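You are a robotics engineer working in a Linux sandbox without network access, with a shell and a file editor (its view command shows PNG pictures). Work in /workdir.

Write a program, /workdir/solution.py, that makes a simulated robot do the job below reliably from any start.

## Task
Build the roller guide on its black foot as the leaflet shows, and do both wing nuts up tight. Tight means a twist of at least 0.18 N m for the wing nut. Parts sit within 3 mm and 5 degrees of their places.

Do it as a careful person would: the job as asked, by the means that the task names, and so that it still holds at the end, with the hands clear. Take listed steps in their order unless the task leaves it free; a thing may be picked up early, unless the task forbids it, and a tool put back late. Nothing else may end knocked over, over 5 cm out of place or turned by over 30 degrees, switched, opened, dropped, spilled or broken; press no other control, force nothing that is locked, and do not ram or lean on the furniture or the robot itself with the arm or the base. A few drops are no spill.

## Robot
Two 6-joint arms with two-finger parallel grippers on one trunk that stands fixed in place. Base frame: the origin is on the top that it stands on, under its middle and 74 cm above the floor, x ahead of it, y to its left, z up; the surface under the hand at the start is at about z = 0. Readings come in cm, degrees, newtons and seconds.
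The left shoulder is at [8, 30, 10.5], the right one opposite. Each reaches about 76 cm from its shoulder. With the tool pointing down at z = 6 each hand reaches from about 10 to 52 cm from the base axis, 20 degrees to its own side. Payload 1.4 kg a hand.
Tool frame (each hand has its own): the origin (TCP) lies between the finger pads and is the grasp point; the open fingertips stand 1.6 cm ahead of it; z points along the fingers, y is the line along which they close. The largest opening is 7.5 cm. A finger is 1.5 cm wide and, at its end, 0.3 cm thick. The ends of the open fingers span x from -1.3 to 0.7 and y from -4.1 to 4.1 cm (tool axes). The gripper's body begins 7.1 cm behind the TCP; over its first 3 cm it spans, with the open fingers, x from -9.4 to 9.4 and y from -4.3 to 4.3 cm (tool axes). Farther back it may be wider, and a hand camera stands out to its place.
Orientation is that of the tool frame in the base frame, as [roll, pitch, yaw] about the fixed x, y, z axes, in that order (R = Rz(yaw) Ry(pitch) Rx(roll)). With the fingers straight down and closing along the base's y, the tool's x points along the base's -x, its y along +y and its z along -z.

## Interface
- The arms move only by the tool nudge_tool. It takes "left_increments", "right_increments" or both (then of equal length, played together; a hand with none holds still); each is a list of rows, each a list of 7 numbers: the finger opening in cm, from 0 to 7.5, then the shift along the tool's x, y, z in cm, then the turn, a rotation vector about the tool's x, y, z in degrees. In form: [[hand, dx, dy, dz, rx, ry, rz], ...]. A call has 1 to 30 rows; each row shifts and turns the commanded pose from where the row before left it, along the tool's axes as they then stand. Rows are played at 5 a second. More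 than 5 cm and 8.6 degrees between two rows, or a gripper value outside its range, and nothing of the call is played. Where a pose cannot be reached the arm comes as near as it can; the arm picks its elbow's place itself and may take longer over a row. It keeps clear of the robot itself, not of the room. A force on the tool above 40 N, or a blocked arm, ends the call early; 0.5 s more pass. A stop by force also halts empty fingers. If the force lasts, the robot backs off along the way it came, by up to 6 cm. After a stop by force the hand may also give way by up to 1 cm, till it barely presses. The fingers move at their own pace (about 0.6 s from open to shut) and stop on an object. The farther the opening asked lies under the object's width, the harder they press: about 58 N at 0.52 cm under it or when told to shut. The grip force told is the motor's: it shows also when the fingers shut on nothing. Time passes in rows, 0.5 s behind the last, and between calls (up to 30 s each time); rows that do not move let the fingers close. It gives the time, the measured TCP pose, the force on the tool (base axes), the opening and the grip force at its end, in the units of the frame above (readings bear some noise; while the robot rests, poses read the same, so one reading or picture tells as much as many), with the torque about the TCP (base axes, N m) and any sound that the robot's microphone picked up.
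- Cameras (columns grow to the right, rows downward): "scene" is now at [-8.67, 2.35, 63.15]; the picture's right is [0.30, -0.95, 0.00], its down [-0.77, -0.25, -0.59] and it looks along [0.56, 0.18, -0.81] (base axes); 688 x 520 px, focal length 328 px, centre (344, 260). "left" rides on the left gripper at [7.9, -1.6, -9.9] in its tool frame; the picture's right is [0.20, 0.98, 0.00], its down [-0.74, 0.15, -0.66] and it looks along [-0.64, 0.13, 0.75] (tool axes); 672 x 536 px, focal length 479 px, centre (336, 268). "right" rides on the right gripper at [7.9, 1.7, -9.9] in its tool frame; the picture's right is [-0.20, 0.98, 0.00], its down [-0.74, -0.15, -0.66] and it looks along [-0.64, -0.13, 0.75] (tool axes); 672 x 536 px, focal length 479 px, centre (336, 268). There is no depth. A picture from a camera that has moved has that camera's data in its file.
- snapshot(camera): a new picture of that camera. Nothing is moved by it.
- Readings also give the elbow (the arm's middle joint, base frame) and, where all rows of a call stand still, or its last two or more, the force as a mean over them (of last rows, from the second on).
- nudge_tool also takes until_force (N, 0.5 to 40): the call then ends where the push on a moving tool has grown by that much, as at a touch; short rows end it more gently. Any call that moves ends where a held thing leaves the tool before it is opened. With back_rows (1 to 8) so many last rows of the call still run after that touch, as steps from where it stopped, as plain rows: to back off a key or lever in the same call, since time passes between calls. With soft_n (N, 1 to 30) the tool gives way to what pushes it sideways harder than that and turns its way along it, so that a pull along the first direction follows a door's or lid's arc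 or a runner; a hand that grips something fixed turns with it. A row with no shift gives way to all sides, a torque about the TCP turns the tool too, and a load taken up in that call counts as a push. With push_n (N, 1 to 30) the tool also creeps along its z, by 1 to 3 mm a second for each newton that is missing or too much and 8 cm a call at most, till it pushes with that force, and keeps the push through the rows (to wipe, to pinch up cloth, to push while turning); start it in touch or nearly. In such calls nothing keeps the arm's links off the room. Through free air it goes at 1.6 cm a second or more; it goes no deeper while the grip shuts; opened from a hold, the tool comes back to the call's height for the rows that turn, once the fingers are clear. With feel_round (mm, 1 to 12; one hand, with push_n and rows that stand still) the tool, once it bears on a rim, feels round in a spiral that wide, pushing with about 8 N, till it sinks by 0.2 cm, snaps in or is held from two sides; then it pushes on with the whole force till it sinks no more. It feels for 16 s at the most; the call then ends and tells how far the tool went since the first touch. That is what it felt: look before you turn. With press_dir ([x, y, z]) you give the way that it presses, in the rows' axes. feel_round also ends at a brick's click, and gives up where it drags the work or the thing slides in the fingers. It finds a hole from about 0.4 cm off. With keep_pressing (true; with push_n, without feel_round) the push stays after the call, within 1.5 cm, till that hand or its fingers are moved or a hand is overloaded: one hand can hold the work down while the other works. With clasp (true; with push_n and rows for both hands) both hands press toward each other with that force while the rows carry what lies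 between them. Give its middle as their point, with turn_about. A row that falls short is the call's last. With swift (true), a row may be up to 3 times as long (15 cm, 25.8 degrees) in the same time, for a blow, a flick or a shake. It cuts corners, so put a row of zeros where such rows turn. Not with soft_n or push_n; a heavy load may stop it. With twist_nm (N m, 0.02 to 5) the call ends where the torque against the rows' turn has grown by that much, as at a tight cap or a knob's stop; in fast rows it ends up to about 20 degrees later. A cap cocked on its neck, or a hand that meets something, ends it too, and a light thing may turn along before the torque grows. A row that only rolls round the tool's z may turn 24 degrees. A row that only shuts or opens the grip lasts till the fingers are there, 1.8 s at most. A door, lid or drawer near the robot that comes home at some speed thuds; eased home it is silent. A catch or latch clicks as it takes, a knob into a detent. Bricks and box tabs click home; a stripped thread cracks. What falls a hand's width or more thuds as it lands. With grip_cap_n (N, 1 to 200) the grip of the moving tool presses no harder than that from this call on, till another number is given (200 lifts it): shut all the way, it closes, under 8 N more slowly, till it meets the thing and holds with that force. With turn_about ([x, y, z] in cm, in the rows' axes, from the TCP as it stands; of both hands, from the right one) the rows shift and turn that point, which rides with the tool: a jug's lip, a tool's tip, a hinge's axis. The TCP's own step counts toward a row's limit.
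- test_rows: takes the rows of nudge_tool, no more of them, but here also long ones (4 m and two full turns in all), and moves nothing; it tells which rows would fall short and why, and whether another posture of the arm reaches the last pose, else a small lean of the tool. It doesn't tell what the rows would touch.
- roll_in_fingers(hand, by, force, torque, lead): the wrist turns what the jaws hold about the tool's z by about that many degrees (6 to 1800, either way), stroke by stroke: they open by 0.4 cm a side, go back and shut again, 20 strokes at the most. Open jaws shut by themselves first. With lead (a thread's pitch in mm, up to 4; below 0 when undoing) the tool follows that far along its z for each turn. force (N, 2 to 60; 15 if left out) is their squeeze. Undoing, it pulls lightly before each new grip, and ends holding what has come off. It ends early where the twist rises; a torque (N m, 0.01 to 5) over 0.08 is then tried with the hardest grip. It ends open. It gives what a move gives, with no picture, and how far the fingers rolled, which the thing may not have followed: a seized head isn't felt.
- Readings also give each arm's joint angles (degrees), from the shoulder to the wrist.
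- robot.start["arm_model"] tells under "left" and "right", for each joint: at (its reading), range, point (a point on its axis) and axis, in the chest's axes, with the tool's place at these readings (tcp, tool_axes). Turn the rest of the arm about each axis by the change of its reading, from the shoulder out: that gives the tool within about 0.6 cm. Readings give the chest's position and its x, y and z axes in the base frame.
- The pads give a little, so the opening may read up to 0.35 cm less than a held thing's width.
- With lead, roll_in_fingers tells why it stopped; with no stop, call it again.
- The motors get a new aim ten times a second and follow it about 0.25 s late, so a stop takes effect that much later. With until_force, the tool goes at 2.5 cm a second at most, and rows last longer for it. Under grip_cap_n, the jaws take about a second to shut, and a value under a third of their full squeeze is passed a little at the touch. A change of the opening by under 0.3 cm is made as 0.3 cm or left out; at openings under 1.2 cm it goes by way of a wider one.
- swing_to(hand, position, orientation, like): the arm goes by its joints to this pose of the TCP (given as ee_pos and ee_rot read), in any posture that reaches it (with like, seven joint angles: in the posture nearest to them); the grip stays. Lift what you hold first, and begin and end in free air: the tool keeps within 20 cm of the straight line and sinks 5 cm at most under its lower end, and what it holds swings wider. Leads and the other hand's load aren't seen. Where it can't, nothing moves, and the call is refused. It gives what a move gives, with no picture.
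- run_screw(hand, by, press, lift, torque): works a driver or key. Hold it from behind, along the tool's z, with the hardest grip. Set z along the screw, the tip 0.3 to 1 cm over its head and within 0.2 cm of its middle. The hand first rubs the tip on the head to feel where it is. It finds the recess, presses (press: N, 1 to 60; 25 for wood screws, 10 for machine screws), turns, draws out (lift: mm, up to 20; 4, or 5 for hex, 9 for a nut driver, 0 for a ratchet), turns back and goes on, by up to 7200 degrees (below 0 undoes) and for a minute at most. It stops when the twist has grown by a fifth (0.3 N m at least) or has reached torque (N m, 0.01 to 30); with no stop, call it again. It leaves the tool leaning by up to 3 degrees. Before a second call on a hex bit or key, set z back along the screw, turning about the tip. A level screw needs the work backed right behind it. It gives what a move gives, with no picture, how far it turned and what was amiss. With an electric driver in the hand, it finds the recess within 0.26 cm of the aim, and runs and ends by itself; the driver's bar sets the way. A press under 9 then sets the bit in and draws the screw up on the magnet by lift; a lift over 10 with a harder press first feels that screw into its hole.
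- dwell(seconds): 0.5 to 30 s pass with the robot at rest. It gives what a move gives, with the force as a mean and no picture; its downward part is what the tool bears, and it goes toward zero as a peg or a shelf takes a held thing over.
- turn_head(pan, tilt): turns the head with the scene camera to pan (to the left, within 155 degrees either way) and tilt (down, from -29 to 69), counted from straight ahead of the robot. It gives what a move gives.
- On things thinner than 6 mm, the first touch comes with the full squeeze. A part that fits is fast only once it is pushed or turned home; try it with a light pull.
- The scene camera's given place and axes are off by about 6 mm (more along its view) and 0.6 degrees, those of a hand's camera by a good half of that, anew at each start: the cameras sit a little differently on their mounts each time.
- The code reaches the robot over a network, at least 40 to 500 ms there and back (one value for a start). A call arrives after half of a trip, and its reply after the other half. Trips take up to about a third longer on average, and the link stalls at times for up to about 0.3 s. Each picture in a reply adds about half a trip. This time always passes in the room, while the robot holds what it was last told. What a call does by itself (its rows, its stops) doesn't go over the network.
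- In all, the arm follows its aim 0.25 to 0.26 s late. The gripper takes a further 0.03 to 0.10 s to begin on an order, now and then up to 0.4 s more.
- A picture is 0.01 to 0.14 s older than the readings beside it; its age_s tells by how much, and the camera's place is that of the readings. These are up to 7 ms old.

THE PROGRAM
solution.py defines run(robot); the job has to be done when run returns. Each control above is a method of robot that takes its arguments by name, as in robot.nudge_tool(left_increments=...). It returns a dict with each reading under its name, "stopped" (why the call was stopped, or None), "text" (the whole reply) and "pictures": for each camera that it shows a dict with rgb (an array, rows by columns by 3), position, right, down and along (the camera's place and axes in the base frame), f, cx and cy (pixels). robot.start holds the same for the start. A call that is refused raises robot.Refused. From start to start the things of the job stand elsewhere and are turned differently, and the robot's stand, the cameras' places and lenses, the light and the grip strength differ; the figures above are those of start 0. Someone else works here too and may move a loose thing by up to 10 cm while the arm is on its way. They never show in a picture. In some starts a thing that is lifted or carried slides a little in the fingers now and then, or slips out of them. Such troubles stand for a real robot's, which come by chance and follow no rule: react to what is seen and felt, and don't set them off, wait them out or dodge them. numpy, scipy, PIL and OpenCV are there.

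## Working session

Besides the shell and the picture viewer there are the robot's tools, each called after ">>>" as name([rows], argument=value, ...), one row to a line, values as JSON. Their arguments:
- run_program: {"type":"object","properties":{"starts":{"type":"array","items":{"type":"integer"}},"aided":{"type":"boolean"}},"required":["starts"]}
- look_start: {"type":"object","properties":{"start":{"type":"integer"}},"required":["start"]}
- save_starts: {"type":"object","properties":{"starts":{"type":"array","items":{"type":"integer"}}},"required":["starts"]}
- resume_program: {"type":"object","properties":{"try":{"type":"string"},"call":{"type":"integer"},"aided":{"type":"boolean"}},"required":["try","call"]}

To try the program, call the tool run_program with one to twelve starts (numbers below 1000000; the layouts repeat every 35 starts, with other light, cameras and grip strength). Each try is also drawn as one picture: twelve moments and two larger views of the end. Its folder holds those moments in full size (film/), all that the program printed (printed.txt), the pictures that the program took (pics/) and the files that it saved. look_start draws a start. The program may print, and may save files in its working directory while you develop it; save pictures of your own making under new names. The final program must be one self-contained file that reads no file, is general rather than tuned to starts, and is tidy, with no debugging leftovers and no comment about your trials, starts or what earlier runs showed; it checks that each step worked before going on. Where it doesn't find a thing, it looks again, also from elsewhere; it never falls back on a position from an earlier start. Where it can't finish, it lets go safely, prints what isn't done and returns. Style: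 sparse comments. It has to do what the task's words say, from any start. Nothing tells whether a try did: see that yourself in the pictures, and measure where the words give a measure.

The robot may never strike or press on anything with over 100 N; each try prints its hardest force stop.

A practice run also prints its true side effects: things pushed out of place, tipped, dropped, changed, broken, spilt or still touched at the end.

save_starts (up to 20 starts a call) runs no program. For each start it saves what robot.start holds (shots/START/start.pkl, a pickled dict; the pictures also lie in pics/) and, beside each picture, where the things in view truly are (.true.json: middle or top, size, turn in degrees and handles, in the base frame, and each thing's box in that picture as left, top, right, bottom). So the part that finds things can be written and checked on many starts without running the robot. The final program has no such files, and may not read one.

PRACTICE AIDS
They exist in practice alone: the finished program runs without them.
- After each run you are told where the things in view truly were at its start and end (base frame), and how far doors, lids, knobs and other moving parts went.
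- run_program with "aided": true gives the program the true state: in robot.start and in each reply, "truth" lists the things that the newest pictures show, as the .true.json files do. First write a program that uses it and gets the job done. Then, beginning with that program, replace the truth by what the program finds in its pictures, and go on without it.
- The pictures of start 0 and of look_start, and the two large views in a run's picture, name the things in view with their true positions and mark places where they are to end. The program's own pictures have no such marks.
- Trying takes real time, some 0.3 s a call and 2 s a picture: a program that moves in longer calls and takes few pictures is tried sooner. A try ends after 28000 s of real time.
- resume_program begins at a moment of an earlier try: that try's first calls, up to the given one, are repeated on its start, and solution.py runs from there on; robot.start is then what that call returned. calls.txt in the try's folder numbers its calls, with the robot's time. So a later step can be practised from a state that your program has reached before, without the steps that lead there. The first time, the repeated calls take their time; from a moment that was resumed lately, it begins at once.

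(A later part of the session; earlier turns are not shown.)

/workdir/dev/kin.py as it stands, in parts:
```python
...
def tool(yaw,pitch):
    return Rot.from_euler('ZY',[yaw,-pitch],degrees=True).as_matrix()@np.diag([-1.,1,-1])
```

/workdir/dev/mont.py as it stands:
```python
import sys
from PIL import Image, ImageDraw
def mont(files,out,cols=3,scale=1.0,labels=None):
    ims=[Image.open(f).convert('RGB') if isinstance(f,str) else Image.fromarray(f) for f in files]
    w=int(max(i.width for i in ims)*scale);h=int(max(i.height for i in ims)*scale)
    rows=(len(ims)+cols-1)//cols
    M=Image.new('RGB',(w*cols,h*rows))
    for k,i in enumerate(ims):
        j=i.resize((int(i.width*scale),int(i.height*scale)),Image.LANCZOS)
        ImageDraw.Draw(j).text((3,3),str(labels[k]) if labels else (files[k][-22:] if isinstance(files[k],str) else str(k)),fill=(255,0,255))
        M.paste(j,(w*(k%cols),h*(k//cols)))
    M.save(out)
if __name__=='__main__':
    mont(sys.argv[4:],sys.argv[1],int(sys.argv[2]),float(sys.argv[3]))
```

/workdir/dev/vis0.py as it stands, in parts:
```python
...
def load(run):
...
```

View /workdir/v/a.png

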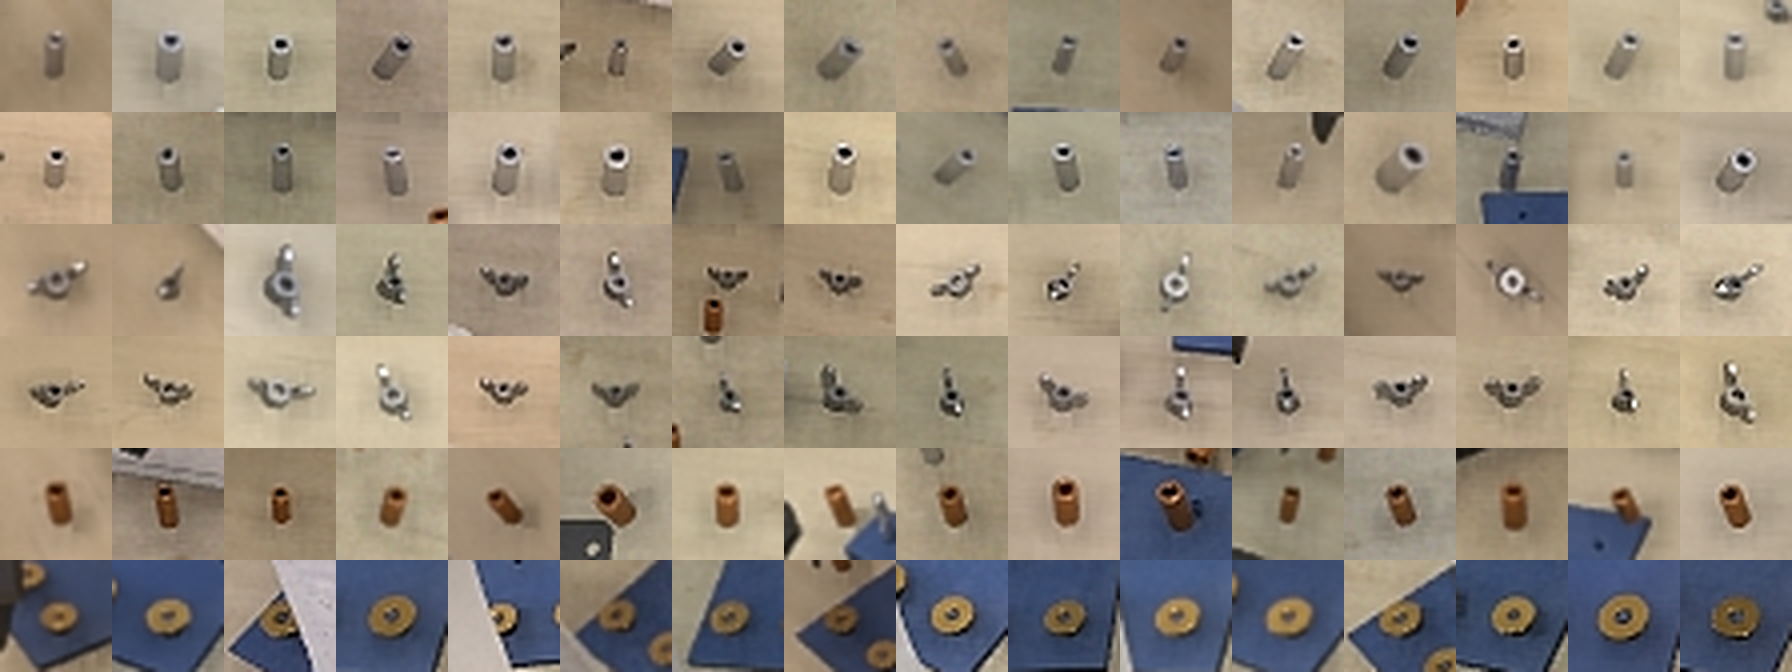

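```bash
mkdir -p /workdir/dev/src; cd /workdir/dev/src; cat > a_base.py <<'E'
"""Builds the roller guide on its foot and tightens both wing nuts.

Lengths are in cm and angles in radians. Poses are 4 x 4 matrices in the base frame. One Kalman
filter holds the arms' kinematic errors, the hand cameras' mounts and the pose of every thing; it
is fed by fitting the things' outlines to the hand cameras' pictures.
"""
import itertools

import cv2
import numpy as np
from scipy.spatial import ConvexHull
from scipy.spatial.transform import Rotation

DEG = np.pi / 180
X, Y, Z = np.eye(3)


class Setback(Exception):
    """A step did not work and may be tried again."""


# ---------------------------------------------------------------- poses

def turn(vector):
    vector = np.asarray(vector, float)
    return Rotation.from_rotvec(vector.reshape(-1, 3)).as_matrix().reshape(vector.shape + (3,))


def turn_vector(R):
    return Rotation.from_matrix(R.reshape(-1, 3, 3)).as_rotvec().reshape(R.shape[:-1])


def frame(place=(0, 0, 0), R=np.eye(3)):
    place = np.asarray(place, float)
    T = np.zeros(np.broadcast_shapes(place.shape[:-1], R.shape[:-2]) + (4, 4))
    T[..., :3, :3], T[..., :3, 3], T[..., 3, 3] = R, place, 1
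    return T


def hinge(axis, angle):
    """Pose that turns about coordinate axis 0, 1 or 2."""
    i, j = (axis + 1) % 3, (axis + 2) % 3
    T = np.zeros(np.shape(angle) + (4, 4)) + np.eye(4)
    T[..., i, i] = T[..., j, j] = np.cos(angle)
    T[..., j, i], T[..., i, j] = np.sin(angle), -np.sin(angle)
    return T


def inverse(T):
    R = np.swapaxes(T[..., :3, :3], -1, -2)
    return frame(-(R @ T[..., :3, 3:])[..., 0], R)


def small(d):
    """Pose of a six-vector: shift, then rotation vector."""
    return frame(d[..., :3], turn(d[..., 3:]))


def gap(A, B):
    """The six-vector d with A = B @ small(d)."""
    D = inverse(B) @ A
    return np.concatenate([D[..., :3, 3], turn_vector(D[..., :3, :3])], -1)


def apply(T, points):
    return points @ np.swapaxes(T[..., :3, :3], -1, -2) + T[..., None, :3, 3]


def standing(x, y, z=0.0, yaw=0.0):
    return frame((x, y, z)) @ hinge(2, yaw)


def raised(T, height):
    return frame(np.multiply.outer(height, Z)) @ T


def heading(T):
    return np.arctan2(T[..., 1, 0], T[..., 0, 0])


def lean(T):
    return np.arccos(np.clip(T[..., 2, 2], -1, 1))


def pointing(yaw, pitch):
    """Tool orientation with level jaws, the fingers swung from straight down toward yaw."""
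    return hinge(2, yaw) @ hinge(1, np.pi - np.asarray(pitch))


def wrap(angle, period=2 * np.pi):
    return (angle + period / 2) % period - period / 2


def norm(v):
    return np.linalg.norm(v, axis=-1)


def unit(v):
    return v / np.maximum(norm(v), 1e-9)[..., None]


E
cat > b_shapes.py <<'E'
# ---------------------------------------------------------------- shapes

class Solid:
    """A convex solid."""

    def __init__(self, *corners):
        self.corners = np.vstack(corners).astype(float)
        self.hull = ConvexHull(self.corners)
        self.planes = np.unique(self.hull.equations.round(5), axis=0)

    def distance(self, points):
        return (points @ self.planes[:, :3].T + self.planes[:, 3]).max(-1)

    def hides(self, points, eye, grow=-0.04):
        """Whether the solid lies between the eye and each point."""
        at_eye = self.planes[:, :3] @ eye + self.planes[:, 3] - grow
        rate = (points - eye) @ self.planes[:, :3].T
        crossing = -at_eye / np.where(np.abs(rate) < 1e-9, 1e-9, rate)
        enter = np.where(rate < 0, crossing, 0).max(1)
        return enter < np.where(rate >= 0, crossing, 1).min(1).clip(max=1)

    def edges(self):
        """Each edge as its two ends and the normals of its two faces."""
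        hull = self.hull
        for face, others in enumerate(hull.neighbors):
            for k, other in enumerate(others):
                normals = hull.equations[[face, other], :3]
                if other > face and normals[0] @ normals[1] < 0.9999:
                    yield (*self.corners[np.delete(hull.simplices[face], k)], *normals)

    def skin(self, spacing):
        """Points spread over the surface."""
        points = []
        for a, b, c in self.corners[self.hull.simplices]:
            n = int(max(norm(b - a), norm(c - a), norm(c - b)) / spacing * 1.5) + 1
            u, v = np.array([(i, j) for i in range(n + 1) for j in range(n + 1 - i)]).T / n
            points.append(a + np.outer(u, b - a) + np.outer(v, c - a))
        points = np.vstack(points)
        return points[np.unique((points / spacing).round(), axis=0, return_index=True)[1]]


def circle(radius, z, x=0.0, y=0.0, sides=32):
    a = np.arange(sides) * 2 * np.pi / sides
    return np.c_[x + radius * np.cos(a), y + radius * np.sin(a), np.full(sides, z)]


def rod(radius, low, high, x=0.0, y=0.0, chamfer=0.0, sides=32):
    rings = [(radius, low + chamfer), (radius, high - chamfer)]
    if chamfer:
        rings += [(radius - chamfer, low), (radius - chamfer, high)]
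    return Solid(*(circle(r, z, x, y, sides) for r, z in rings))


def slab(length, width, low, high, corner=0.3):
    ring = circle(corner, 0, sides=16) @ turn(np.pi / 16 * Z) / np.cos(np.pi / 16)
    ring += np.sign(ring) * (length / 2 - corner, width / 2 - corner, 0)
    return Solid(ring + low * Z, ring + high * Z)


def box(xs, ys, zs):
    return Solid(list(itertools.product(xs, ys, zs)))


class Shape:
    """Convex solids plus the rims of holes, each rim as (circle, 1 if it faces up else -1)."""

    def __init__(self, solids, rims=(), step=0.25, spacing=0.4):
        self.solids = solids
        self.corners = np.vstack([s.corners for s in solids])
        self.middle = (self.corners.min(0) + self.corners.max(0)) / 2
        self.radius = norm(self.corners - self.middle).max()
        self.skin = np.vstack([s.skin(spacing) for s in solids])
        pieces = [(*edge, 0) for s in solids for edge in s.edges()]
        for ring, side in rims:
            pieces += [(a, b, side * Z, unit(np.cross(b - a, Z)), 1)
                       for a, b in zip(ring, np.roll(ring, -1, 0))]
        rows = []
        for a, b, n, m, rim in pieces:
            count = int(norm(b - a) / step) + 1
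            rows += [np.r_[a + (b - a) * (i + 0.5) / count, (b - a) / count, n, m, rim]
                     for i in range(count)]
        rows = np.array(rows)
        self.points, self.spans, self.left, self.right = np.split(rows[:, :12], 4, 1)
        self.rim = rows[:, 12] > 0
        self.sharp = ((self.left * self.right).sum(1) < 0.5) & ~self.rim

    def outline(self, eye):
        """The edges seen from an eye: points, spans, outward directions and how plain they are."""
        sight = unit(eye - self.points)
        left, right = (sight * self.left).sum(1), (sight * self.right).sum(1)
        border = (left * right < 0) & ~self.rim
        shown = border | (self.sharp & (left > 0) & (right > 0)) | (self.rim & (left > 0.2))
        for solid in self.solids:
            shown[shown] = ~solid.hides(self.points[shown], eye)
        outward = np.where(self.rim[:, None], -self.right, self.left + self.right)
        plain = np.where(border | self.rim, 1.0, 0.4)
        return self.points[shown], self.spans[shown], outward[shown], plain[shown]


def tube(radius, height, bore, chamfer=0.0):
    return Shape([rod(radius, 0, height, chamfer=chamfer, sides=40)],
                 [(circle(bore, height), 1), (circle(bore, 0), -1)])


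def wing(side):
    profile = [(0.5, 0.1), (0.5, 0.95), (1.15, 1.7), (1.5, 1.7), (1.6, 1.3), (0.9, 0.3)]
    return Solid([(side * x, y, z) for x, z in profile for y in (-0.15, 0.15)])


FOOT_TOP, STUD_TOP = 1.6, 6.7
SOCKETS, STUDS = (-3.6, 0.0, 3.6), (-6.3, 6.3)
STAND_HOLES, BOARD_PEGS = (-4.5, 0.0, 4.5), (-5.0, 0.0, 5.0)

SHAPES = {
    "foot": Shape(
        [slab(18, 8, 0, FOOT_TOP, 0.5)]
        + [rod(0.3, FOOT_TOP - 0.2, STUD_TOP, x, chamfer=0.05, sides=20) for x in STUDS],
        [(circle(r, FOOT_TOP, x, sides=24), 1) for x in SOCKETS for r in (0.44, 0.75)]
        + [(circle(0.35, FOOT_TOP, x, y, 12), 1) for x in (-7.9, 7.9) for y in (-2.9, 2.9)], 0.4),
    "axle": Shape([rod(0.4, 0, 5.4, chamfer=0.1)]),
    "washer": tube(1.2, 0.3, 0.43),
    "bush": tube(0.7, 2.8, 0.43, 0.05),
    "roller": tube(1.6, 2.6, 0.73),
    "spacer": tube(0.65, 3.2, 0.33),
    "rail": Shape(
        [slab(14.8, 3.8, 0, 0.3), slab(14.4, 3.0, 0.1, 1.2, 0.6)],
        [(circle(0.45, 1.2, x, sides=20), 1) for x in SOCKETS]
        + [(circle(0.35, 1.2, x, sides=20), 1) for x in STUDS], 0.4),
    "nut": Shape([Solid(circle(0.7, 0), circle(0.55, 0.9)), wing(1), wing(-1)],
                 [(circle(0.3, 0.9, sides=20), 1)], 0.15, 0.3),
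    "stand": Shape([slab(13.5, 4, 0, 2.2)], step=0.5, spacing=0.7),
    "board": Shape([slab(15, 12, 0, 0.8)], step=0.5, spacing=0.7),
    "tray": Shape([slab(9, 4, 0, 0.8)], step=0.5, spacing=0.7),
}


def finger(side, sections):
    """A finger from its sections: z, the span in x, and the span in y outward from the pad."""
    return Solid([(x, side * y, z) for z, xs, ys in sections for x in xs for y in ys])


FINGERTIP = [(1.6, (0.1, 0.6), (0.0, 0.25)), (-0.3, (-1.3, 0.7), (0.05, 0.6))]
FINGER_ROOT = [FINGERTIP[1], (-4.5, (-5.2, 1.0), (0.2, 2.6)), (-7.1, (-6.0, 1.0), (0.2, 3.0))]
TIPS = {side: Shape([finger(side, FINGERTIP)], step=0.1) for side in (-1, 1)}
ROOTS = {side: finger(side, FINGER_ROOT) for side in (-1, 1)}


E
cat > c_belief.py <<'E'
# ---------------------------------------------------------------- estimation

class Belief:
    """Mean and covariance of all that is estimated."""

    def __init__(self):
        self.mean, self.cov = np.zeros(0), np.zeros((0, 0))

    def add(self, sigmas):
        n = len(self.mean)
        self.mean = np.pad(self.mean, (0, len(sigmas)))
        self.cov = np.pad(self.cov, (0, len(sigmas)))
        part = slice(n, len(self.mean))
        self.loosen(part, sigmas)
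        return part

    def loosen(self, part, sigmas):
        self.cov[part, part] += np.diag(np.square(sigmas))

    def fade(self, part, kept, sigmas):
        """Keep a share of a part and make up the rest with fresh noise."""
        kept = np.ones(len(sigmas)) * kept
        self.mean[part] *= kept
        self.cov[part] *= kept[:, None]
        self.cov[:, part] *= kept
        self.loosen(part, np.sqrt(1 - kept ** 2) * sigmas)

    def linearised(self, pose_of):
        """A pose that depends on the state, and its derivative."""
        n = len(self.mean)
        poses = pose_of(self.mean + np.vstack([np.zeros(n), 1e-5 * np.eye(n)]))
        return poses[0], gap(poses[1:], poses[0]).T / 1e-5

    def spread(self, pose_of):
        pose, H = self.linearised(pose_of)
        return pose, H @ self.cov @ H.T

    def update(self, pose_of, measured, information):
        prior = self.mean
        for _ in range(3):
            pose, H = self.linearised(pose_of)
            PH = self.cov @ H.T
            gain = PH @ np.linalg.solve(np.eye(6) + information @ H @ PH, information)
            self.mean = prior + gain @ (H @ (self.mean - prior) - gap(pose, measured))
        self.cov = self.cov - gain @ PH.T
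        self.cov = (self.cov + self.cov.T) / 2

    def redefine(self, part, pose_of):
        """Let a part stand for the error of another pose; gives that pose."""
        pose, H = self.linearised(pose_of)
        G = np.eye(len(self.mean))
        G[part] = H
        self.cov = G @ self.cov @ G.T
        self.mean[part] = 0
        return pose


class Body:
    """A thing with its pose: in the base frame, or in the tool's while an arm holds it."""

    def __init__(self, belief, kind, pose, sigmas):
        self.belief, self.kind, self.shape = belief, kind, SHAPES[kind]
        self.part = belief.add(sigmas)
        self.origin, self.holder = pose, None
        self.seat = None

    def local(self, state=None):
        state = self.belief.mean if state is None else state
        return self.origin @ small(state[..., self.part])

    @property
    def pose(self):
        return self.holder.tool() @ self.local() if self.holder else self.local()

    @property
    def place(self):
        return self.pose[:3, 3]

    def reset(self, pose, sigmas):
        self.origin, self.holder = pose, None
        self.belief.fade(self.part, 0, np.asarray(sigmas, float))

    def loosen(self, sigmas):
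        self.belief.loosen(self.part, sigmas)


def slack(across, up=0.01, tilt=0.1, yaw=0.0):
    """Uncertainty of a standing thing, with the angles in degrees."""
    return np.array([across, across, up, tilt * DEG, tilt * DEG, yaw * DEG])


# ---------------------------------------------------------------- pictures

def sample(image, pixels):
    flat = np.asarray(pixels, np.float32).reshape(len(pixels), -1, 2)
    values = cv2.remap(image, flat, None, cv2.INTER_LINEAR, borderMode=cv2.BORDER_REPLICATE)
    return values.reshape(pixels.shape[:-1] + image.shape[2:])


class Picture:
    def __init__(self, data):
        axes = np.array([data["right"], data["down"], data["along"]]).T
        self.pose = frame(data["position"], turn(turn_vector(axes)))
        self.focal, self.centre = data["f"], np.array([data["cx"], data["cy"]]) - 0.5
        self.rgb = np.asarray(data["rgb"], np.float32)[..., :3]
        self.size = np.array(self.rgb.shape[1::-1])
        smooth = cv2.GaussianBlur(self.rgb, (0, 0), 0.8)
        self.slopes = [cv2.Sobel(smooth, -1, dx, 1 - dx, ksize=1, scale=0.5) for dx in (1, 0)]
        level = cv2.GaussianBlur(smooth.mean(2), (0, 0), 3)
        self.faint = 1.2 + 0.012 * level

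    def project(self, points):
        """Pixels of points in the camera's frame."""
        return self.centre + self.focal * points[..., :2] / np.maximum(points[..., 2:], 0.5)

    def rays(self, pixels):
        flat = (np.asarray(pixels) - self.centre) / self.focal
        return np.concatenate([flat, np.ones_like(flat[..., :1])], -1)

    def inside(self, pixels, margin=3):
        return np.all((pixels > margin) & (pixels < self.size - 1 - margin), -1)

    def contrast(self, pixels, normals):
        """Strength of an edge across each normal, 1 being just noticeable."""
        gx, gy = (sample(slope, pixels) for slope in self.slopes)
        nx, ny = normals[..., :1], normals[..., 1:]
        across, along = norm(gx * nx + gy * ny), norm(gy * nx - gx * ny)
        return np.maximum(across - 0.8 * along, 0) / sample(self.faint, pixels)

    def find_edges(self, pixels, normals, reach):
        """Distance along each normal to the likeliest edge, and its strength."""
        steps = np.arange(-reach - 1, reach + 1.01, 0.5)
        lines = pixels[:, None] + normals[:, None] * steps[:, None]
        side = normals[:, None, ::-1] * (1, -1)
        strength = sum(self.contrast(lines + k * side, normals[:, None]) for k in (-1, 0, 1)) / 3
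        a, b, c = strength[:, :-2], strength[:, 1:-1], strength[:, 2:]
        merit = np.sqrt(b) * np.exp(-(steps[1:-1] / reach) ** 2) * (b > a) * (b >= c)
        best = np.arange(len(pixels)), merit.argmax(1)
        a, b, c = a[best], b[best], c[best]
        distance = steps[1:-1][best[1]] + 0.25 * (a - c) / np.minimum(a - 2 * b + c, -1e-6)
        return distance.clip(-reach - 1, reach + 1), b * (merit[best] > 0)


class Outline:
    """What the camera can see of a shape at a pose in the camera's frame."""

    def __init__(self, picture, shape, pose, screens):
        self.picture = picture
        points, spans, outward, plain = shape.outline(inverse(pose)[:3, 3])
        seen = apply(pose, points)
        pixels = picture.project(seen)
        along = picture.project(apply(pose, points + 0.01 * spans)) - pixels
        weights = 100 * norm(along) * plain
        shown = picture.inside(pixels) & (seen[:, 2] > 2)
        for solid, to_solid in screens:
            shown[shown] = ~solid.hides(apply(to_solid, seen[shown]), to_solid[:3, 3], 0.03)
        self.share = weights[shown].sum() / max(weights.sum(), 1e-9)
        normals = unit(along)[:, ::-1] * (1, -1)
        out = picture.project(apply(pose, points + 0.01 * outward)) - pixels
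        normals *= np.where((normals * out).sum(1) < 0, -1, 1)[:, None]
        self.points, self.pixels = points[shown], pixels[shown]
        self.normals, self.weights = normals[shown], weights[shown]
        self.length = self.weights.sum()

    def offsets(self, poses):
        moved = self.picture.project(apply(poses, self.points)) - self.pixels
        return (moved * self.normals).sum(-1)

    def agreement(self):
        distance, strength = self.picture.find_edges(self.pixels, self.normals, 2.0)
        hit = np.exp(-(distance / 1.6) ** 2) * np.clip(strength - 0.3, 0, 1)
        return hit @ self.weights / self.length


class Fit:
    """A shape's pose in the camera's frame, drawn from a guess toward the picture's edges."""

    def __init__(self, picture, shape, expected, cov, screens, guess=None, reaches=(5, 3, 2)):
        shift = np.zeros(6) if guess is None else gap(guess, expected)
        self.pose, self.score, self.length, self.surprise = expected, 0.0, 0.0, 0.0
        steps = small(1e-4 * np.eye(6))
        for reach in reaches:
            pose = expected @ small(shift)
            outline = Outline(picture, shape, pose, screens)
            if outline.length < 30:
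                return
            distance, strength = picture.find_edges(outline.pixels, outline.normals, reach)
            trust = outline.weights * np.clip(strength / 2 - 0.25, 0, 1)
            trust *= min(1 / 6, 120 / outline.length) / max(0.7, reach / 4) ** 2
            # A seventh unknown lets the whole outline swell, as blur and glare make it do.
            J = np.c_[outline.offsets(pose @ steps).T / 1e-4, np.ones(len(trust))]
            wanted = distance + J[:, :6] @ shift
            wide = np.diag(np.full(7, 0.3 ** 2))
            wide[:6, :6] = cov
            answer = np.r_[shift, 0]
            for scale in (reach / 1.5, reach / 2.5, reach / 3.5):
                weights = trust / (1 + ((wanted - J @ answer) / scale) ** 2)
                info = J.T @ (J * weights[:, None])
                answer = wide @ np.linalg.solve(np.eye(7) + info @ wide, J.T @ (weights * wanted))
            shift = answer[:6]
        self.pose = expected @ small(shift)
        self.information = info[:6, :6] - np.outer(info[6, :6], info[6, :6]) / (info[6, 6] + 0.3 ** -2)
        pull = np.linalg.solve(cov + 1e-10 * np.eye(6), shift)
        self.surprise = np.sqrt(max(shift @ pull, 0))
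        # The pose the picture alone speaks for, with the pull of the expectation taken out.
        scale = np.r_[1, 1, 1, 0.2, 0.2, 0.2]
        damped = self.information + np.diag(0.05 / scale ** 2)
        self.measured = self.pose @ small(np.linalg.solve(damped, pull))
        outline = Outline(picture, shape, self.pose, screens)
        self.length, self.share = outline.length, outline.share
        self.score = outline.agreement() if outline.length >= 30 else 0.0


E
```

```text
(no output)
```

```bash
cd /workdir/dev/src; python3 - <<'E'
s=open('c_belief.py').read()
a=s.index('    def update(self, pose_of, measured');b=s.index('    def redefine')
s=s[:a]+'''    def update(self, pose_of, fit):
        prior = self.mean
        for _ in range(3):
            pose, H = self.linearised(pose_of)
            PH = self.cov @ H.T
            gain = PH @ np.linalg.inv(np.eye(6) + fit.information @ H @ PH)
            miss = H @ (self.mean - prior) - gap(pose, fit.pose)
            self.mean = prior + gain @ (fit.pull + fit.information @ miss)
        self.cov = self.cov - gain @ fit.information @ PH.T
        self.cov = (self.cov + self.cov.T) / 2

'''+s[b:]
a=s.index('        pull = np.linalg.solve(cov + 1e-10');b=s.index('        outline = Outline(picture, shape, self.pose, screens)')
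s=s[:a]+'''        self.pull = J[:, :6].T @ (weights * (wanted - J @ answer))
        self.surprise = np.sqrt(max(shift @ self.pull, 0))
'''+s[b:]
open('c_belief.py','w').write(s)
E
cat > d_arm.py <<'E'
# ---------------------------------------------------------------- arms

JOINT_AXES = (2, 1, 1, 1, 0, 2)
FRICTION_LAG = np.array([0.3, 0.62, 0.65, 0.62, 0.58, 0.42]) * DEG
BACKLASH = np.array([0.07, 0.04, 0.04, 0.06, 0.06, 0.08]) * DEG
MOUNT_ERROR = np.array([0.25, 0.25, 0.4, 0.35 * DEG, 0.35 * DEG, 0.35 * DEG])


def link_errors():
    sigmas = np.tile([0.03, 0.03, 0.03, 0.1 * DEG, 0.1 * DEG, 0.1 * DEG], (6, 1))
    sigmas[0] = 1.0, 1.0, 0.7, 0.4 * DEG, 0.4 * DEG, 0
    sigmas[range(6), np.add(JOINT_AXES, 3)] = np.array([1.0, 1.0, 1.5, 3.0, 1.5, 4.0]) * DEG
    return sigmas.ravel()


class Kinematics:
    """One arm, its joints counted from the upright stretched posture, and its estimated errors."""

    def __init__(self, start, name, belief):
        self.name, self.belief = name, belief
        model = start["arm_model"][name]
        used = [i for i, axis in enumerate(model["axis"]) if any(axis)]
        chest = np.array(start["chest position"])
        points, axes = np.array(model["point"])[used] + chest, np.array(model["axis"])[used]
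        tool = frame(model["tcp"] + chest, turn(turn_vector(np.array(model["tool_axes"]).T)))
        points[4] = points[5] = points[4] + axes[4] * ((points[5] - points[4]) @ axes[4])
        self.base = points[0]
        shoulder = points[1] - points[0]
        lengths = norm(np.diff(points, axis=0))[1:]
        self.links = np.array([self.base, (norm(shoulder[:2]), 0, shoulder[2]), *np.outer(lengths, Z),
                               -apply(inverse(tool), points[4:5])[0]])
        now = self.joints(tool)
        signs = np.sign([T[:3, k] @ axis for T, k, axis in zip(self.chain(now), JOINT_AXES, axes)])
        ends = (np.array(model["range"])[used].T - np.array(model["at"])[used]) * DEG * signs + now
        self.low, self.high = ends.min(0), ends.max(0)
        self.errors = belief.add(link_errors())
        self.sag = belief.add(np.array([0.3, 0.4, 0.3, 0.3]) * DEG)
        self.lash = belief.add(BACKLASH)
        self.mount = belief.add(MOUNT_ERROR)
        self.nominal_mount = inverse(self.read_pose(start)) @ Picture(start["pictures"][name]).pose

    def read_pose(self, reply):
        turned = Rotation.from_euler("xyz", reply[self.name + "_ee_rot"], degrees=True)
        return frame(reply[self.name + "_ee_pos"], turned.as_matrix())

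    def chain(self, q, errors=None):
        """Poses of the six joints and of the tool."""
        poses, T = [], np.eye(4)
        for i, axis in enumerate(JOINT_AXES):
            T = T @ frame(self.links[i])
            if errors is not None:
                T = T @ errors[..., i, :, :]
            T = T @ hinge(axis, q[..., i])
            poses.append(T)
        return poses + [T @ frame(self.links[6])]

    def nominal(self, q):
        return self.chain(q)[-1]

    def true(self, q, state=None):
        state = self.belief.mean if state is None else state
        upper, fore, wrist = np.moveaxis(np.cumsum(q[..., 1:4], -1), -1, 0)
        loads = np.stack([np.sin(upper) + np.sin(fore), np.sin(fore) + 0.3 * np.sin(wrist),
                          np.sin(wrist) * np.cos(q[..., 4]), np.cos(wrist) * np.sin(q[..., 4])], -1)
        bent = np.pad(state[..., self.sag] * loads, [(0, 0)] * (max(q.ndim, state.ndim) - 1) + [(1, 1)])
        errors = small(state[..., self.errors].reshape(state.shape[:-1] + (6, 6)))
        return self.chain(q + bent + state[..., self.lash], errors)[-1]

    def camera_mount(self, state=None):
        state = self.belief.mean if state is None else state
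        return self.nominal_mount @ small(state[..., self.mount])

    def joints(self, T):
        """Joint angles for a nominal tool pose; the elbow is straight where it is out of reach."""
        R = T[..., :3, :3]
        wrist = T[..., :3, 3] - R @ self.links[6] - self.base
        azimuth = np.arctan2(wrist[..., 1], wrist[..., 0])
        M = hinge(2, -azimuth)[..., :3, :3] @ R
        slope = np.arctan2(M[..., 0, 2], M[..., 2, 2]) % (2 * np.pi)
        a, b, c = self.links[2:5, 2]
        out = norm(wrist[..., :2]) - self.links[1, 0] - c * np.sin(slope)
        up = wrist[..., 2] - self.links[1, 2] - c * np.cos(slope)
        elbow = np.arccos(np.clip((out ** 2 + up ** 2 - a * a - b * b) / (2 * a * b), -1, 1))
        shoulder = np.arctan2(out, up) - np.arctan2(b * np.sin(elbow), a + b * np.cos(elbow))
        return np.stack([azimuth, shoulder, elbow, slope - shoulder - elbow,
                         np.arcsin(np.clip(-M[..., 1, 2], -1, 1)),
                         np.arctan2(M[..., 1, 0], M[..., 1, 1])], -1)

    def reach(self, T, rounds=3):
        """Joint readings at which the tool truly has this pose."""
        q = self.joints(T)
        for _ in range(rounds):
            q = self.joints(T @ inverse(self.true(q)) @ self.nominal(q))
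        return q

    def room(self, q):
        """Angle left to the nearest end of a joint's range, a stretched elbow counting as one."""
        low = np.maximum(self.low, np.where(np.arange(6) == 2, 10 * DEG, -np.inf))
        return np.minimum(q - low, self.high - q).min(-1)


E
cd /workdir; cat > dev/lib.py <<'E'
import glob,sys,pickle,json
sys.path.insert(0,'/workdir/dev')
from mont import mont
from PIL import Image
exec(compile(''.join(open(f).read() for f in sorted(glob.glob('/workdir/dev/src/*.py'))),'/workdir/dev/all.py','exec'))
open('/workdir/dev/all.py','w').write(''.join(open(f).read() for f in sorted(glob.glob('/workdir/dev/src/*.py'))))
np.set_printoptions(precision=3,suppress=True,linewidth=200)
def rgb(f): return np.array(Image.open(f).convert('RGB'))
def start(s): return pickle.load(open(f'/workdir/shots/{s}/start.pkl','rb'))
def loadrun(run):
    L=pickle.load(open(run+'/log.pkl','rb')); fs=sorted(f for f in glob.glob(run+'/pics/*.png') if '/000_' not in f)
    for h,p in L[0]['pictures'].items(): p['rgb']=rgb(f'{run}/pics/000_{h}.png')
    out=[];last=None;k=0
    for d in L[1:]:
        if d['pictures']:
            (h,pd),=d['pictures'].items(); out.append(dict(pd,file=fs[k],hand=h,rd=last));k+=1
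        else:last=d
    return L,out
def pic(d): return Picture(dict(d,rgb=rgb(d['file'])))
def draw(picture,items,S=3,box=None,gamma=1):
    im=(255*(picture.rgb/255)**gamma).astype(np.uint8)
    px=[(Outline(picture,sh,T,sc).pixels) for sh,T,sc in items]
    if box is None:
        a=np.vstack(px); c=(a.min(0)+a.max(0))/2; r=(a.max(0)-a.min(0)).max()/2+12; box=np.r_[c-r,c+r]
    x0,y0,x1,y1=np.array(box).astype(int)
    im=np.pad(im,((400,400),(400,400),(0,0)))[y0+400:y1+400,x0+400:x1+400]
    if S>20:S=S/(x1-x0)
    im=cv2.resize(im,None,fx=S,fy=S,interpolation=cv2.INTER_CUBIC)
    for k,p in enumerate(px):
        for u in p: cv2.circle(im,tuple((((u-[x0,y0]+.5)*S-.5)*16).astype(int)),14,[(255,0,0),(0,255,0),(0,255,255)][k%3],-1,cv2.LINE_AA,4)
    return im
E
cat > dev/cal5.py <<'E'
import time;t=time.time()
from lib import *
import lib
print('load',time.time()-t)
D=pickle.load(open('dev/cal2.pkl','rb'))
class F:pass
def test(usepic,verbose=False):
  tot=[];ll=0
  for run in sorted({d['run'] for d in D}):
    st=start(int(run.split('start')[1])); B=Belief(); A={h:Kinematics(st,h,B) for h in('left','right')}
    ft=B.add(slack(.05,.01,.03,.4))
    for h,K in A.items():
      E=[]
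      for d in [d for d in D if d['run']==run and d['hand']==h]:
        q=K.joints(frame(d['p0'],d['R0'])@inverse(K.nominal_mount) if usepic else K.read_pose(d['rd']))
        B.fade(K.lash,0,lib.BACKLASH)
        o=standing(*([27.7,2.5,0,144*DEG] if 't9' in run else [30.4,6.2,0,-157*DEG]))
        rel=lambda x:inverse(K.true(q,x)@K.camera_mount(x))@o@small(x[...,ft])
        f=F();f.pose=inverse(frame(d['p'],d['R']))@o;Rm=np.diag(np.array([.015,.015,.03,.1*DEG,.1*DEG,.05*DEG])**2);f.information=np.linalg.inv(Rm);f.pull=np.zeros(6)
        p,S=B.spread(rel);e=gap(f.pose,p);E.append(e);S=S+Rm
        if len(E)>2:ll+=e@np.linalg.solve(S,e)+np.linalg.slogdet(S)[1]
        B.update(rel,f)
      E=np.array(E)*[10,10,10,57,57,57];tot.append(E[5:])
      if verbose:
        print(run,h,np.sqrt((E[5:]**2).mean(0)));e=B.mean[K.errors].reshape(6,6)
        print('  base',e[0,:3],e[0,3:]/DEG,'off',e[range(6),np.add(JOINT_AXES,3)]/DEG,'sag',B.mean[K.sag]/DEG,'mount',B.mean[K.mount]*[1,1,1,57,57,57])
  return np.sqrt((np.vstack(tot)**2).mean(0)),round(ll,1)
print(test(1,1));print(test(0))
base=lib.link_errors
for name,t,r,bt,br in(('nolinks',0,0,1,.4),('t',.1,.1,1,.4),('r',.03,.3,1,.4),('nobaserot',.03,.1,1,0),('baserot1',.03,.1,1,1),('nobase',.03,.1,.1,.4),('nobase t',.3,.1,.1,.4)):
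    def le():
        s=base().reshape(6,6);o=s[range(6),np.add(JOINT_AXES,3)];s[:]=[t]*3+[r*DEG]*3;s[0]=[bt]*3+[br*DEG]*3;s[range(6),np.add(JOINT_AXES,3)]=o;return s.ravel()
    lib.link_errors=le;print(name,test(1),test(0))
lib.link_errors=base;b=lib.BACKLASH
for j in range(6):
  for k in(.3,2):
    lib.BACKLASH=b*np.where(np.arange(6)==j,k,1);print('lash',j,k,test(1)[1],test(0)[1])
E
python3 dev/cal5.py
```

```text
load 0.5877420902252197
runs/005_start29 left [0.486 0.383 0.315 0.188 0.177 0.142]
  base [-0.572 -0.314 -0.347] [ 0.402 -0.296 -0.073] off [-0.073 -0.652 -0.127 -1.572  0.112  4.812] sag [0.382 0.162 0.493 0.111] mount [ 0.115 -0.231  0.152 -0.321  0.153  0.096]
runs/005_start29 right [0.538 0.462 0.659 0.294 0.187 0.111]
  base [-0.482 -0.078  0.437] [-0.749  0.251  0.044] off [ 0.044 -0.526  0.026 -0.846  0.587 -0.215] sag [ 0.064  0.086  0.699 -0.027] mount [ 0.224 -0.139  0.565 -0.388  0.044 -0.109]
runs/005_start9 left [0.356 0.615 0.503 0.183 0.164 0.128]
  base [-1.725 -0.291  0.074] [ 0.402 -0.31   0.414] off [ 0.414  0.645 -0.593 -3.707  0.817  6.312] sag [-0.03   0.111  0.397 -0.   ] mount [-0.245  0.407 -0.453 -0.751 -0.028  0.187]
runs/005_start9 right [0.667 0.348 0.302 0.097 0.15  0.138]
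  base [-0.431 -0.357  0.312] [-0.733 -1.247  0.079] off [ 0.079  0.463  0.478 -1.85  -0.925 -2.056] sag [0.023 0.085 0.297 0.007] mount [-0.227 -0.331  0.021 -0.261  0.13   0.208]
(array([0.498, 0.467, 0.442, 0.197, 0.171, 0.133]), np.float64(-2484.4))
(array([0.474, 0.509, 0.396, 0.199, 0.179, 0.133]), np.float64(-2475.5))
nolinks (array([0.511, 0.482, 0.472, 0.208, 0.173, 0.14 ]), np.float64(-2457.0)) (array([0.487, 0.531, 0.427, 0.21 , 0.181, 0.14 ]), np.float64(-2448.7))
t (array([0.483, 0.505, 0.433, 0.191, 0.175, 0.131]), np.float64(-2493.3)) (array([0.465, 0.539, 0.391, 0.193, 0.183, 0.133]), np.float64(-2480.0))
r (array([0.53 , 0.493, 0.427, 0.185, 0.168, 0.139]), np.float64(-2492.7)) (array([0.502, 0.549, 0.378, 0.186, 0.178, 0.137]), np.float64(-2484.8))
nobaserot (array([0.53 , 0.617, 0.726, 0.223, 0.203, 0.145]), np.float64(-2324.9)) (array([0.494, 0.649, 0.694, 0.226, 0.206, 0.147]), np.float64(-2321.1))
baserot1 (array([0.501, 0.465, 0.462, 0.193, 0.169, 0.133]), np.float64(-2488.6)) (array([0.481, 0.507, 0.416, 0.194, 0.179, 0.133]), np.float64(-2478.9))
nobase (array([0.494, 0.455, 0.462, 0.206, 0.202, 0.134]), np.float64(-2402.6)) (array([0.485, 0.449, 0.42 , 0.208, 0.21 , 0.133]), np.float64(-2401.4))
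nobase t (array([0.498, 0.57 , 0.525, 0.194, 0.199, 0.132]), np.float64(-2377.8)) (array([0.482, 0.555, 0.474, 0.196, 0.206, 0.133]), np.float64(-2368.6))
lash 0 0.3 -2428.5 -2420.9
lash 0 2 -2473.3 -2464.3
lash 1 0.3 -2488.1 -2481.5
lash 1 2 -2467.0 -2455.7
lash 2 0.3 -2493.3 -2484.5
lash 2 2 -2461.1 -2451.6
lash 3 0.3 -2467.7 -2451.6
lash 3 2 -2463.1 -2457.9
lash 4 0.3 -2493.1 -2480.7
lash 4 2 -2459.4 -2454.0
lash 5 0.3 -2469.1 -2450.8
lash 5 2 -2461.2 -2457.8
```

```bash
cd /workdir; cat > dev/col.py <<'E'
from lib import *
def feat(c):
    l=np.log(np.asarray(c,float)+6);return np.stack([l[...,0]-l[...,1],l[...,2]-l[...,1],l[...,1]],-1)
def wood(im):
    f=feat(im[::4,::4]).reshape(-1,3);m=(f[:,0]-f[:,1]>.12)&(f[:,0]<.25)&(f[:,2]>4.5);return np.median(f[m],0),m.mean()
for run in('005_start9','005_start29'):
    L,P=loadrun('runs/'+run)
    for h in('left','right'):
        W=np.array([wood(rgb(d['file']))[0] for d in P if d['hand']==h]);print(run,h,W.mean(0),W.std(0))
S={};WW=[]
for s in range(35):
    d=start(s);p=Picture(d['pictures']['scene']);w=wood(p.rgb)[0];WW.append(w)
    for t in json.load(open(f'shots/{s}/pics/000_scene.true.json'))['things']:
        if 'box' not in t:continue
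        b=t['box'];x,y=(b[0]+b[2])//2,(b[1]+b[3])//2;n=t['name']
        bg=np.median(feat(p.rgb[max(y-20,0):y+20,x-20:x+20]).reshape(-1,3),0)
        if n=='guide roller':S.setdefault('rollerside',[]).append(feat(p.rgb[b[3]-3,x])-w);S.setdefault('rollertop',[]).append(feat(p.rgb[b[1]+2,x])-w)
        elif n=='guide foot':S.setdefault(n,[]).append(np.median(feat(p.rgb[y-8:y+8,x-8:x+8]).reshape(-1,3),0)-w)
        elif n=='thrust washer':S.setdefault(n,[]).append(feat(p.rgb[y,x+3])-w);S.setdefault('blue',[]).append(bg-w)
        else:S.setdefault(n,[]).append(feat(p.rgb[y:y+2,x-1:x+1].mean((0,1)))-w)
        if n in('spacer','wing nut'):S.setdefault('woodlocal',[]).append(bg-w)
print('wood',np.percentile(WW,[0,50,100],0).ravel())
for n,v in S.items():print(n.ljust(14),*np.percentile(v,[10,50,90],0).T)
E
python3 dev/col.py
```

```text
005_start9 left [ 0.072 -0.167  5.19 ] [0.001 0.004 0.062]
005_start9 right [ 0.045 -0.161  5.215] [0.002 0.005 0.043]
005_start29 left [ 0.056 -0.126  4.975] [0.001 0.002 0.058]
005_start29 right [ 0.077 -0.121  5.175] [0.002 0.003 0.035]
wood [ 0.039 -0.191  4.977  0.089 -0.156  5.176  0.141 -0.078  5.323]
guide foot     [-0.087 -0.075 -0.054] [0.129 0.211 0.219] [-1.071 -0.979 -0.902]
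steel axle     [-0.143 -0.099 -0.069] [0.2   0.258 0.326] [-0.934 -0.747 -0.6  ]
rollerside     [0.434 0.497 0.527] [-0.573 -0.462 -0.333] [-1.062 -0.928 -0.802]
rollertop      [-0.061 -0.046 -0.018] [0.004 0.091 0.107] [-0.307  0.228  0.313]
bronze bush    [0.33  0.382 0.416] [-0.628 -0.509 -0.357] [-1.047 -0.896 -0.748]
thrust washer  [0.088 0.127 0.149] [-0.449 -0.351 -0.176] [-0.56  -0.375 -0.281]
blue           [-0.26  -0.201 -0.035] [0.111 0.4   0.477] [-0.811 -0.719 -0.262]
top rail       [-0.054 -0.044 -0.026] [0.063 0.15  0.165] [-0.199 -0.147 -0.056]
spacer         [-0.013  0.002  0.028] [-0.052  0.028  0.064] [-0.502 -0.383 -0.298]
woodlocal      [-0.002  0.002  0.022] [-0.092 -0.006  0.004] [-0.127 -0.045  0.017]
wing nut       [-0.046 -0.02   0.004] [0.003 0.094 0.122] [-1.17  -0.622 -0.323]
axle stand     [-0.318 -0.286 -0.249] [0.461 0.491 0.499] [-0.875 -0.829 -0.772]
bush board     [-0.307 -0.295 -0.099] [0.239 0.428 0.485] [-1.017 -0.788 -0.755]
```

```bash
cd /workdir/dev/src; python3 - <<'E'
s=open('c_belief.py').read()
a=s.index('    def project(self, points):')
s=s[:a]+'''        log = np.log(smooth + 6)
        self.colour = np.dstack([log[..., 0] - log[..., 1], log[..., 2] - log[..., 1], log[..., 1]])
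        self.wood = self.wood_colour()
        self.edge_maps = {}

    def wood_colour(self):
        """Log colour (red and blue over green, and green) of the table in this light."""
        pixels = np.mgrid[:self.size[0]:4, :self.size[1]:4].reshape(2, -1).T
        colours = self.colour[pixels[:, 1], pixels[:, 0]]
        red, blue, light = colours.T
        woody = (red - blue > 0.1) & (red < 0.22) & (blue > -0.3) & (light > 4.3)
        near = norm(self.on_plane(pixels, 0) - (25, 0, 0)) < 40
        for chosen in (woody & near, woody):
            if chosen.sum() > 300:
                return np.median(colours[chosen], 0)
        return np.array([0.08, -0.15, 5.1])

    def tint(self, name):
        """How well each pixel has a colour, from 0 to 1."""
        red, blue, light = np.moveaxis(self.colour - self.wood, -1, 0)
        margins = {"orange": lambda: np.minimum(red - 0.19, -blue - 0.05),
                   "gold": lambda: np.minimum(-blue - 0.13, 0.27 - red),
                   "blue": lambda: blue - red - 0.5,
                   "black": lambda: np.minimum(0.5 - blue + red, np.minimum(-light - 0.3, blue) / 2),
                   "grey": lambda: np.minimum(0.55 - blue + red, np.minimum(0.16 - red, blue + 0.18))}
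        return np.clip(0.5 + 10 * margins[name](), 0, 1).astype(np.float32)

    def edge_map(self, tolerance):
        """Nearness to an edge, for eight directions of its normal."""
        if tolerance not in self.edge_maps:
            gx, gy = self.slopes
            xx, yy, xy = (gx * gx).sum(2), (gy * gy).sum(2), (gx * gy).sum(2)
            strength = np.sqrt(np.hypot(xx - yy, 2 * xy)) / self.faint
            angle = np.arctan2(2 * xy, xx - yy) / 2
            u, v = np.meshgrid(*map(np.arange, self.size))
            here, step = np.dstack([u, v]), np.dstack([np.cos(angle), np.sin(angle)])
            crest = (strength > 1.2) & (strength >= np.maximum(sample(strength, here + step),
                                                               sample(strength, here - step)))
            maps = []
            for k in range(8):
                edges = crest & (np.abs(wrap(angle - k * np.pi / 8, np.pi)) < 0.3)
                maps.append(cv2.distanceTransform((~edges).astype(np.uint8), cv2.DIST_L2, 3))
            for t in SEARCH_TOLERANCES:
                near = np.exp(-np.square(np.minimum(maps, 50) / t))
                self.edge_maps[t] = near - 0.5 * near.mean(0)
        return self.edge_maps[tolerance]

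    def on_plane(self, pixels, height):
        """Where rays meet a level plane, going by the camera's given pose."""
        rays = self.rays(pixels) @ self.pose[:3, :3].T
        return self.pose[:3, 3] + rays * (height - self.pose[2, 3]) / np.minimum(rays[..., 2:], -0.01)

'''+s[a:]
s=s.replace("        self.faint = 1.2 + 0.012 * level\n\n","        self.faint = 1.0 + 0.008 * level\n")
s=s.replace('''def sample(image, pixels):''','''SEARCH_TOLERANCES = (7.0, 3.5, 1.8)


def sample(image, pixels):''')
s=s.replace('''        self.points, self.pixels = points[shown], pixels[shown]
''','''        self.points, self.spans, self.pixels = points[shown], spans[shown], pixels[shown]
''')
s=s.replace('''class Fit:''','''def search(picture, shape, expected, cov, tint, rng, count=4000):
    """The likeliest poses, with their merits, among those that a covariance allows."""
    outline = Outline(picture, shape, expected, [])
    if outline.length < 30:
        return []
    chosen = np.searchsorted(np.cumsum(outline.weights), (np.arange(64) + 0.5) / 64 * outline.length)
    points, spans = outline.points[chosen], outline.spans[chosen]
    inner = shape.skin[rng.integers(len(shape.skin), size=16)]
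    values, vectors = np.linalg.eigh(cov)
    root = vectors * np.sqrt(values.clip(0))
    J = outline.offsets(expected @ small(1e-3 * root.T)).T[chosen] / 1e-3
    _, motions, basis = np.linalg.svd(J / 8, full_matrices=False)
    root = root @ basis.T
    tries = 1.4 * rng.standard_normal((count, 6)) * (motions > 1)
    for tolerance in SEARCH_TOLERANCES:
        poses = expected @ small(tries @ root.T)
        pixels = picture.project(apply(poses, points))
        along = picture.project(apply(poses, points + spans)) - pixels
        bins = np.round(np.arctan2(along[..., 0], -along[..., 1]) / np.pi * 8).astype(int) % 8
        u, v = np.moveaxis(pixels.round().clip(0, picture.size - 1).astype(int), -1, 0)
        edges = np.where(picture.inside(pixels), picture.edge_map(tolerance)[bins, v, u], 0.2).mean(1)
        colour = sample(tint, picture.project(apply(poses, inner))).mean(1)
        merits = edges * (0.3 + np.minimum(colour, 0.7)) - 0.004 * (tries ** 2).sum(1)
        order = np.argsort(-merits)
        best = []
        while len(order) and len(best) < 16:
            best.append(order[0])
            order = order[norm((tries[order] - tries[order[0]]) * motions) > tolerance]
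        jitter = np.minimum(0.6 * tolerance / (motions + 1e-6), 0.7) * (motions > 0.5)
        tries = np.repeat(tries[best], count // 64, 0)
        tries += jitter * rng.standard_normal(tries.shape)
    return [(merits[i], poses[i]) for i in best[:3]]


class Fit:''')
open('c_belief.py','w').write(s)
E
cat > e_world.py <<'E'
# ---------------------------------------------------------------- seeing

TINTS = {"foot": "black", "axle": "grey", "washer": "gold", "bush": "orange", "roller": "orange",
         "spacer": "grey", "rail": "grey", "nut": "grey", "stand": "blue", "board": "blue", "tray": "blue"}
PLATE = box((-9.6, 1.0), (-6.8, 6.8), (-9.3, -6.6))


class View(Picture):
    """A hand camera's picture, with the arm's posture."""

    def __init__(self, data, arm, opening):
        super().__init__(data)
        self.arm, self.opening = arm, opening
        self.q = arm.joints(self.pose @ inverse(arm.nominal_mount))

    def camera(self, state=None):
        return self.arm.true(self.q, state) @ self.arm.camera_mount(state)

    def relative(self, body):
        """The body's pose in the camera's frame, as a function of the state."""
        if body.holder:
            return lambda state: inverse(self.arm.camera_mount(state)) @ body.local(state)
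        return lambda state: inverse(self.camera(state)) @ body.local(state)

    def jaw(self, side, state=None):
        return inverse(self.arm.camera_mount(state)) @ frame(side * self.opening / 2 * Y)

    def screens(self, body, bodies):
        """The solids that may hide a body, each with the camera's pose in its frame."""
        screens = [(PLATE, self.arm.camera_mount())]
        for side in (-1, 1):
            screens += [(solid, inverse(self.jaw(side))) for solid in (TIPS[side].solids[0], ROOTS[side])]
        state = self.arm.belief.mean
        middle = apply(self.relative(body)(state), body.shape.middle[None])[0]
        to_camera = inverse(self.camera())
        for other in bodies:
            if other is not body and other.holder in (None, self.arm):
                pose = self.relative(other)(state) if other.holder else to_camera @ other.local()
                centre = apply(pose, other.shape.middle[None])[0]
                nearest = middle * np.clip(centre @ middle / (middle @ middle), 0, 1)
                if norm(centre - nearest) < body.shape.radius + other.shape.radius:
                    screens += [(solid, inverse(pose)) for solid in other.shape.solids]
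        return screens

    def measure(self, body, bodies):
        """The best fit of a body around its expected pose."""
        expected, cov = body.belief.spread(self.relative(body))
        screens = self.screens(body, bodies)
        outline = Outline(self, body.shape, expected, [])
        guesses = [expected]
        if outline.length > 30:
            J = outline.offsets(expected @ small(1e-4 * np.eye(6))).T / 1e-4
            if np.average(((J @ cov) * J).sum(1), weights=outline.weights) > 2.0 ** 2:
                guesses += self.candidates(body, expected, cov)
        fits = [Fit(self, body.shape, expected, cov, screens, guess) for guess in guesses]
        return max(fits, key=lambda fit: fit.score * min(1, fit.length / 150) - 0.004 * fit.surprise ** 2)

    def candidates(self, body, expected, cov):
        rng, tint = np.random.default_rng(0), self.tint(TINTS[body.kind])
        yaws, count = [0.0], 4000
        if cov[5, 5] > (25 * DEG) ** 2:
            yaws, count = np.arange(-90, 90, 15) * DEG, 1500
            narrow = np.diag([1, 1, 1, 1, 1, 6 * DEG / np.sqrt(cov[5, 5])])
            cov = narrow @ cov @ narrow
        found = []
        for yaw in yaws:
            back = np.kron(np.eye(2), turn(-yaw * Z))
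            found += search(self, body.shape, expected @ hinge(2, yaw), back @ cov @ back.T, tint, rng, count)
        return [pose for _, pose in sorted(found, key=lambda entry: -entry[0])[:4]]


E
cd /workdir; cat > dev/t1.py <<'E'
from lib import *
import time
def calibrate(s,run,foot,verbose=False,n=99):
    st=start(s);B=Belief();A={h:Kinematics(st,h,B) for h in('left','right')}
    F=Body(B,'foot',standing(*foot),slack(.3,.01,.05,1.5))
    L,P=loadrun(run);cnt={}
    for d in P:
        if d['hand']=='scene':continue
        cnt[d['hand']]=cnt.get(d['hand'],0)+1
        if cnt[d['hand']]>n:continue
        K=A[d['hand']];B.fade(K.lash,0,BACKLASH);t=time.time()
        v=View(dict(d,rgb=rgb(d['file'])),K,7.5);f=v.measure(F,[F])
        if verbose:print(d['file'][-13:],'score %.2f len %d surprise %.1f t %.2f'%(f.score,f.length,f.surprise,time.time()-t))
        if f.score>.5:B.update(v.relative(F),f)
    return B,A,F
if __name__=='__main__':
    B,A,F=calibrate(9,'runs/005_start9',(27.7,2.5,0,144*DEG),True,7)
    B,A,F=calibrate(29,'runs/005_start29',(30.4,6.2,0,-157*DEG))
    pickle.dump((B.mean,B.cov),open('dev/b29.pkl','wb'))
E
time python3 dev/t1.py
```

```text
/003_left.png score 0.89 len 1179 surprise 2.5 t 0.26
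/007_left.png score 0.91 len 1540 surprise 1.9 t 0.18
/010_left.png score 0.87 len 1562 surprise 2.8 t 0.18
/014_left.png score 0.90 len 1650 surprise 1.8 t 0.18
/017_left.png score 0.85 len 1968 surprise 2.3 t 0.18
/021_left.png score 0.86 len 1316 surprise 1.2 t 0.03
/024_left.png score 0.87 len 1740 surprise 2.1 t 0.03
082_right.png score 0.93 len 1501 surprise 1.1 t 0.18
085_right.png score 0.88 len 1836 surprise 2.7 t 0.18
089_right.png score 0.92 len 1797 surprise 1.9 t 0.17
092_right.png score 0.90 len 1586 surprise 1.9 t 0.17
096_right.png score 0.86 len 1845 surprise 1.7 t 0.03
099_right.png score 0.85 len 1904 surprise 1.4 t 0.03
103_right.png score 0.90 len 1990 surprise 2.1 t 0.03
real	0m4.981s
user	0m4.836s
sys	0m0.328s
```

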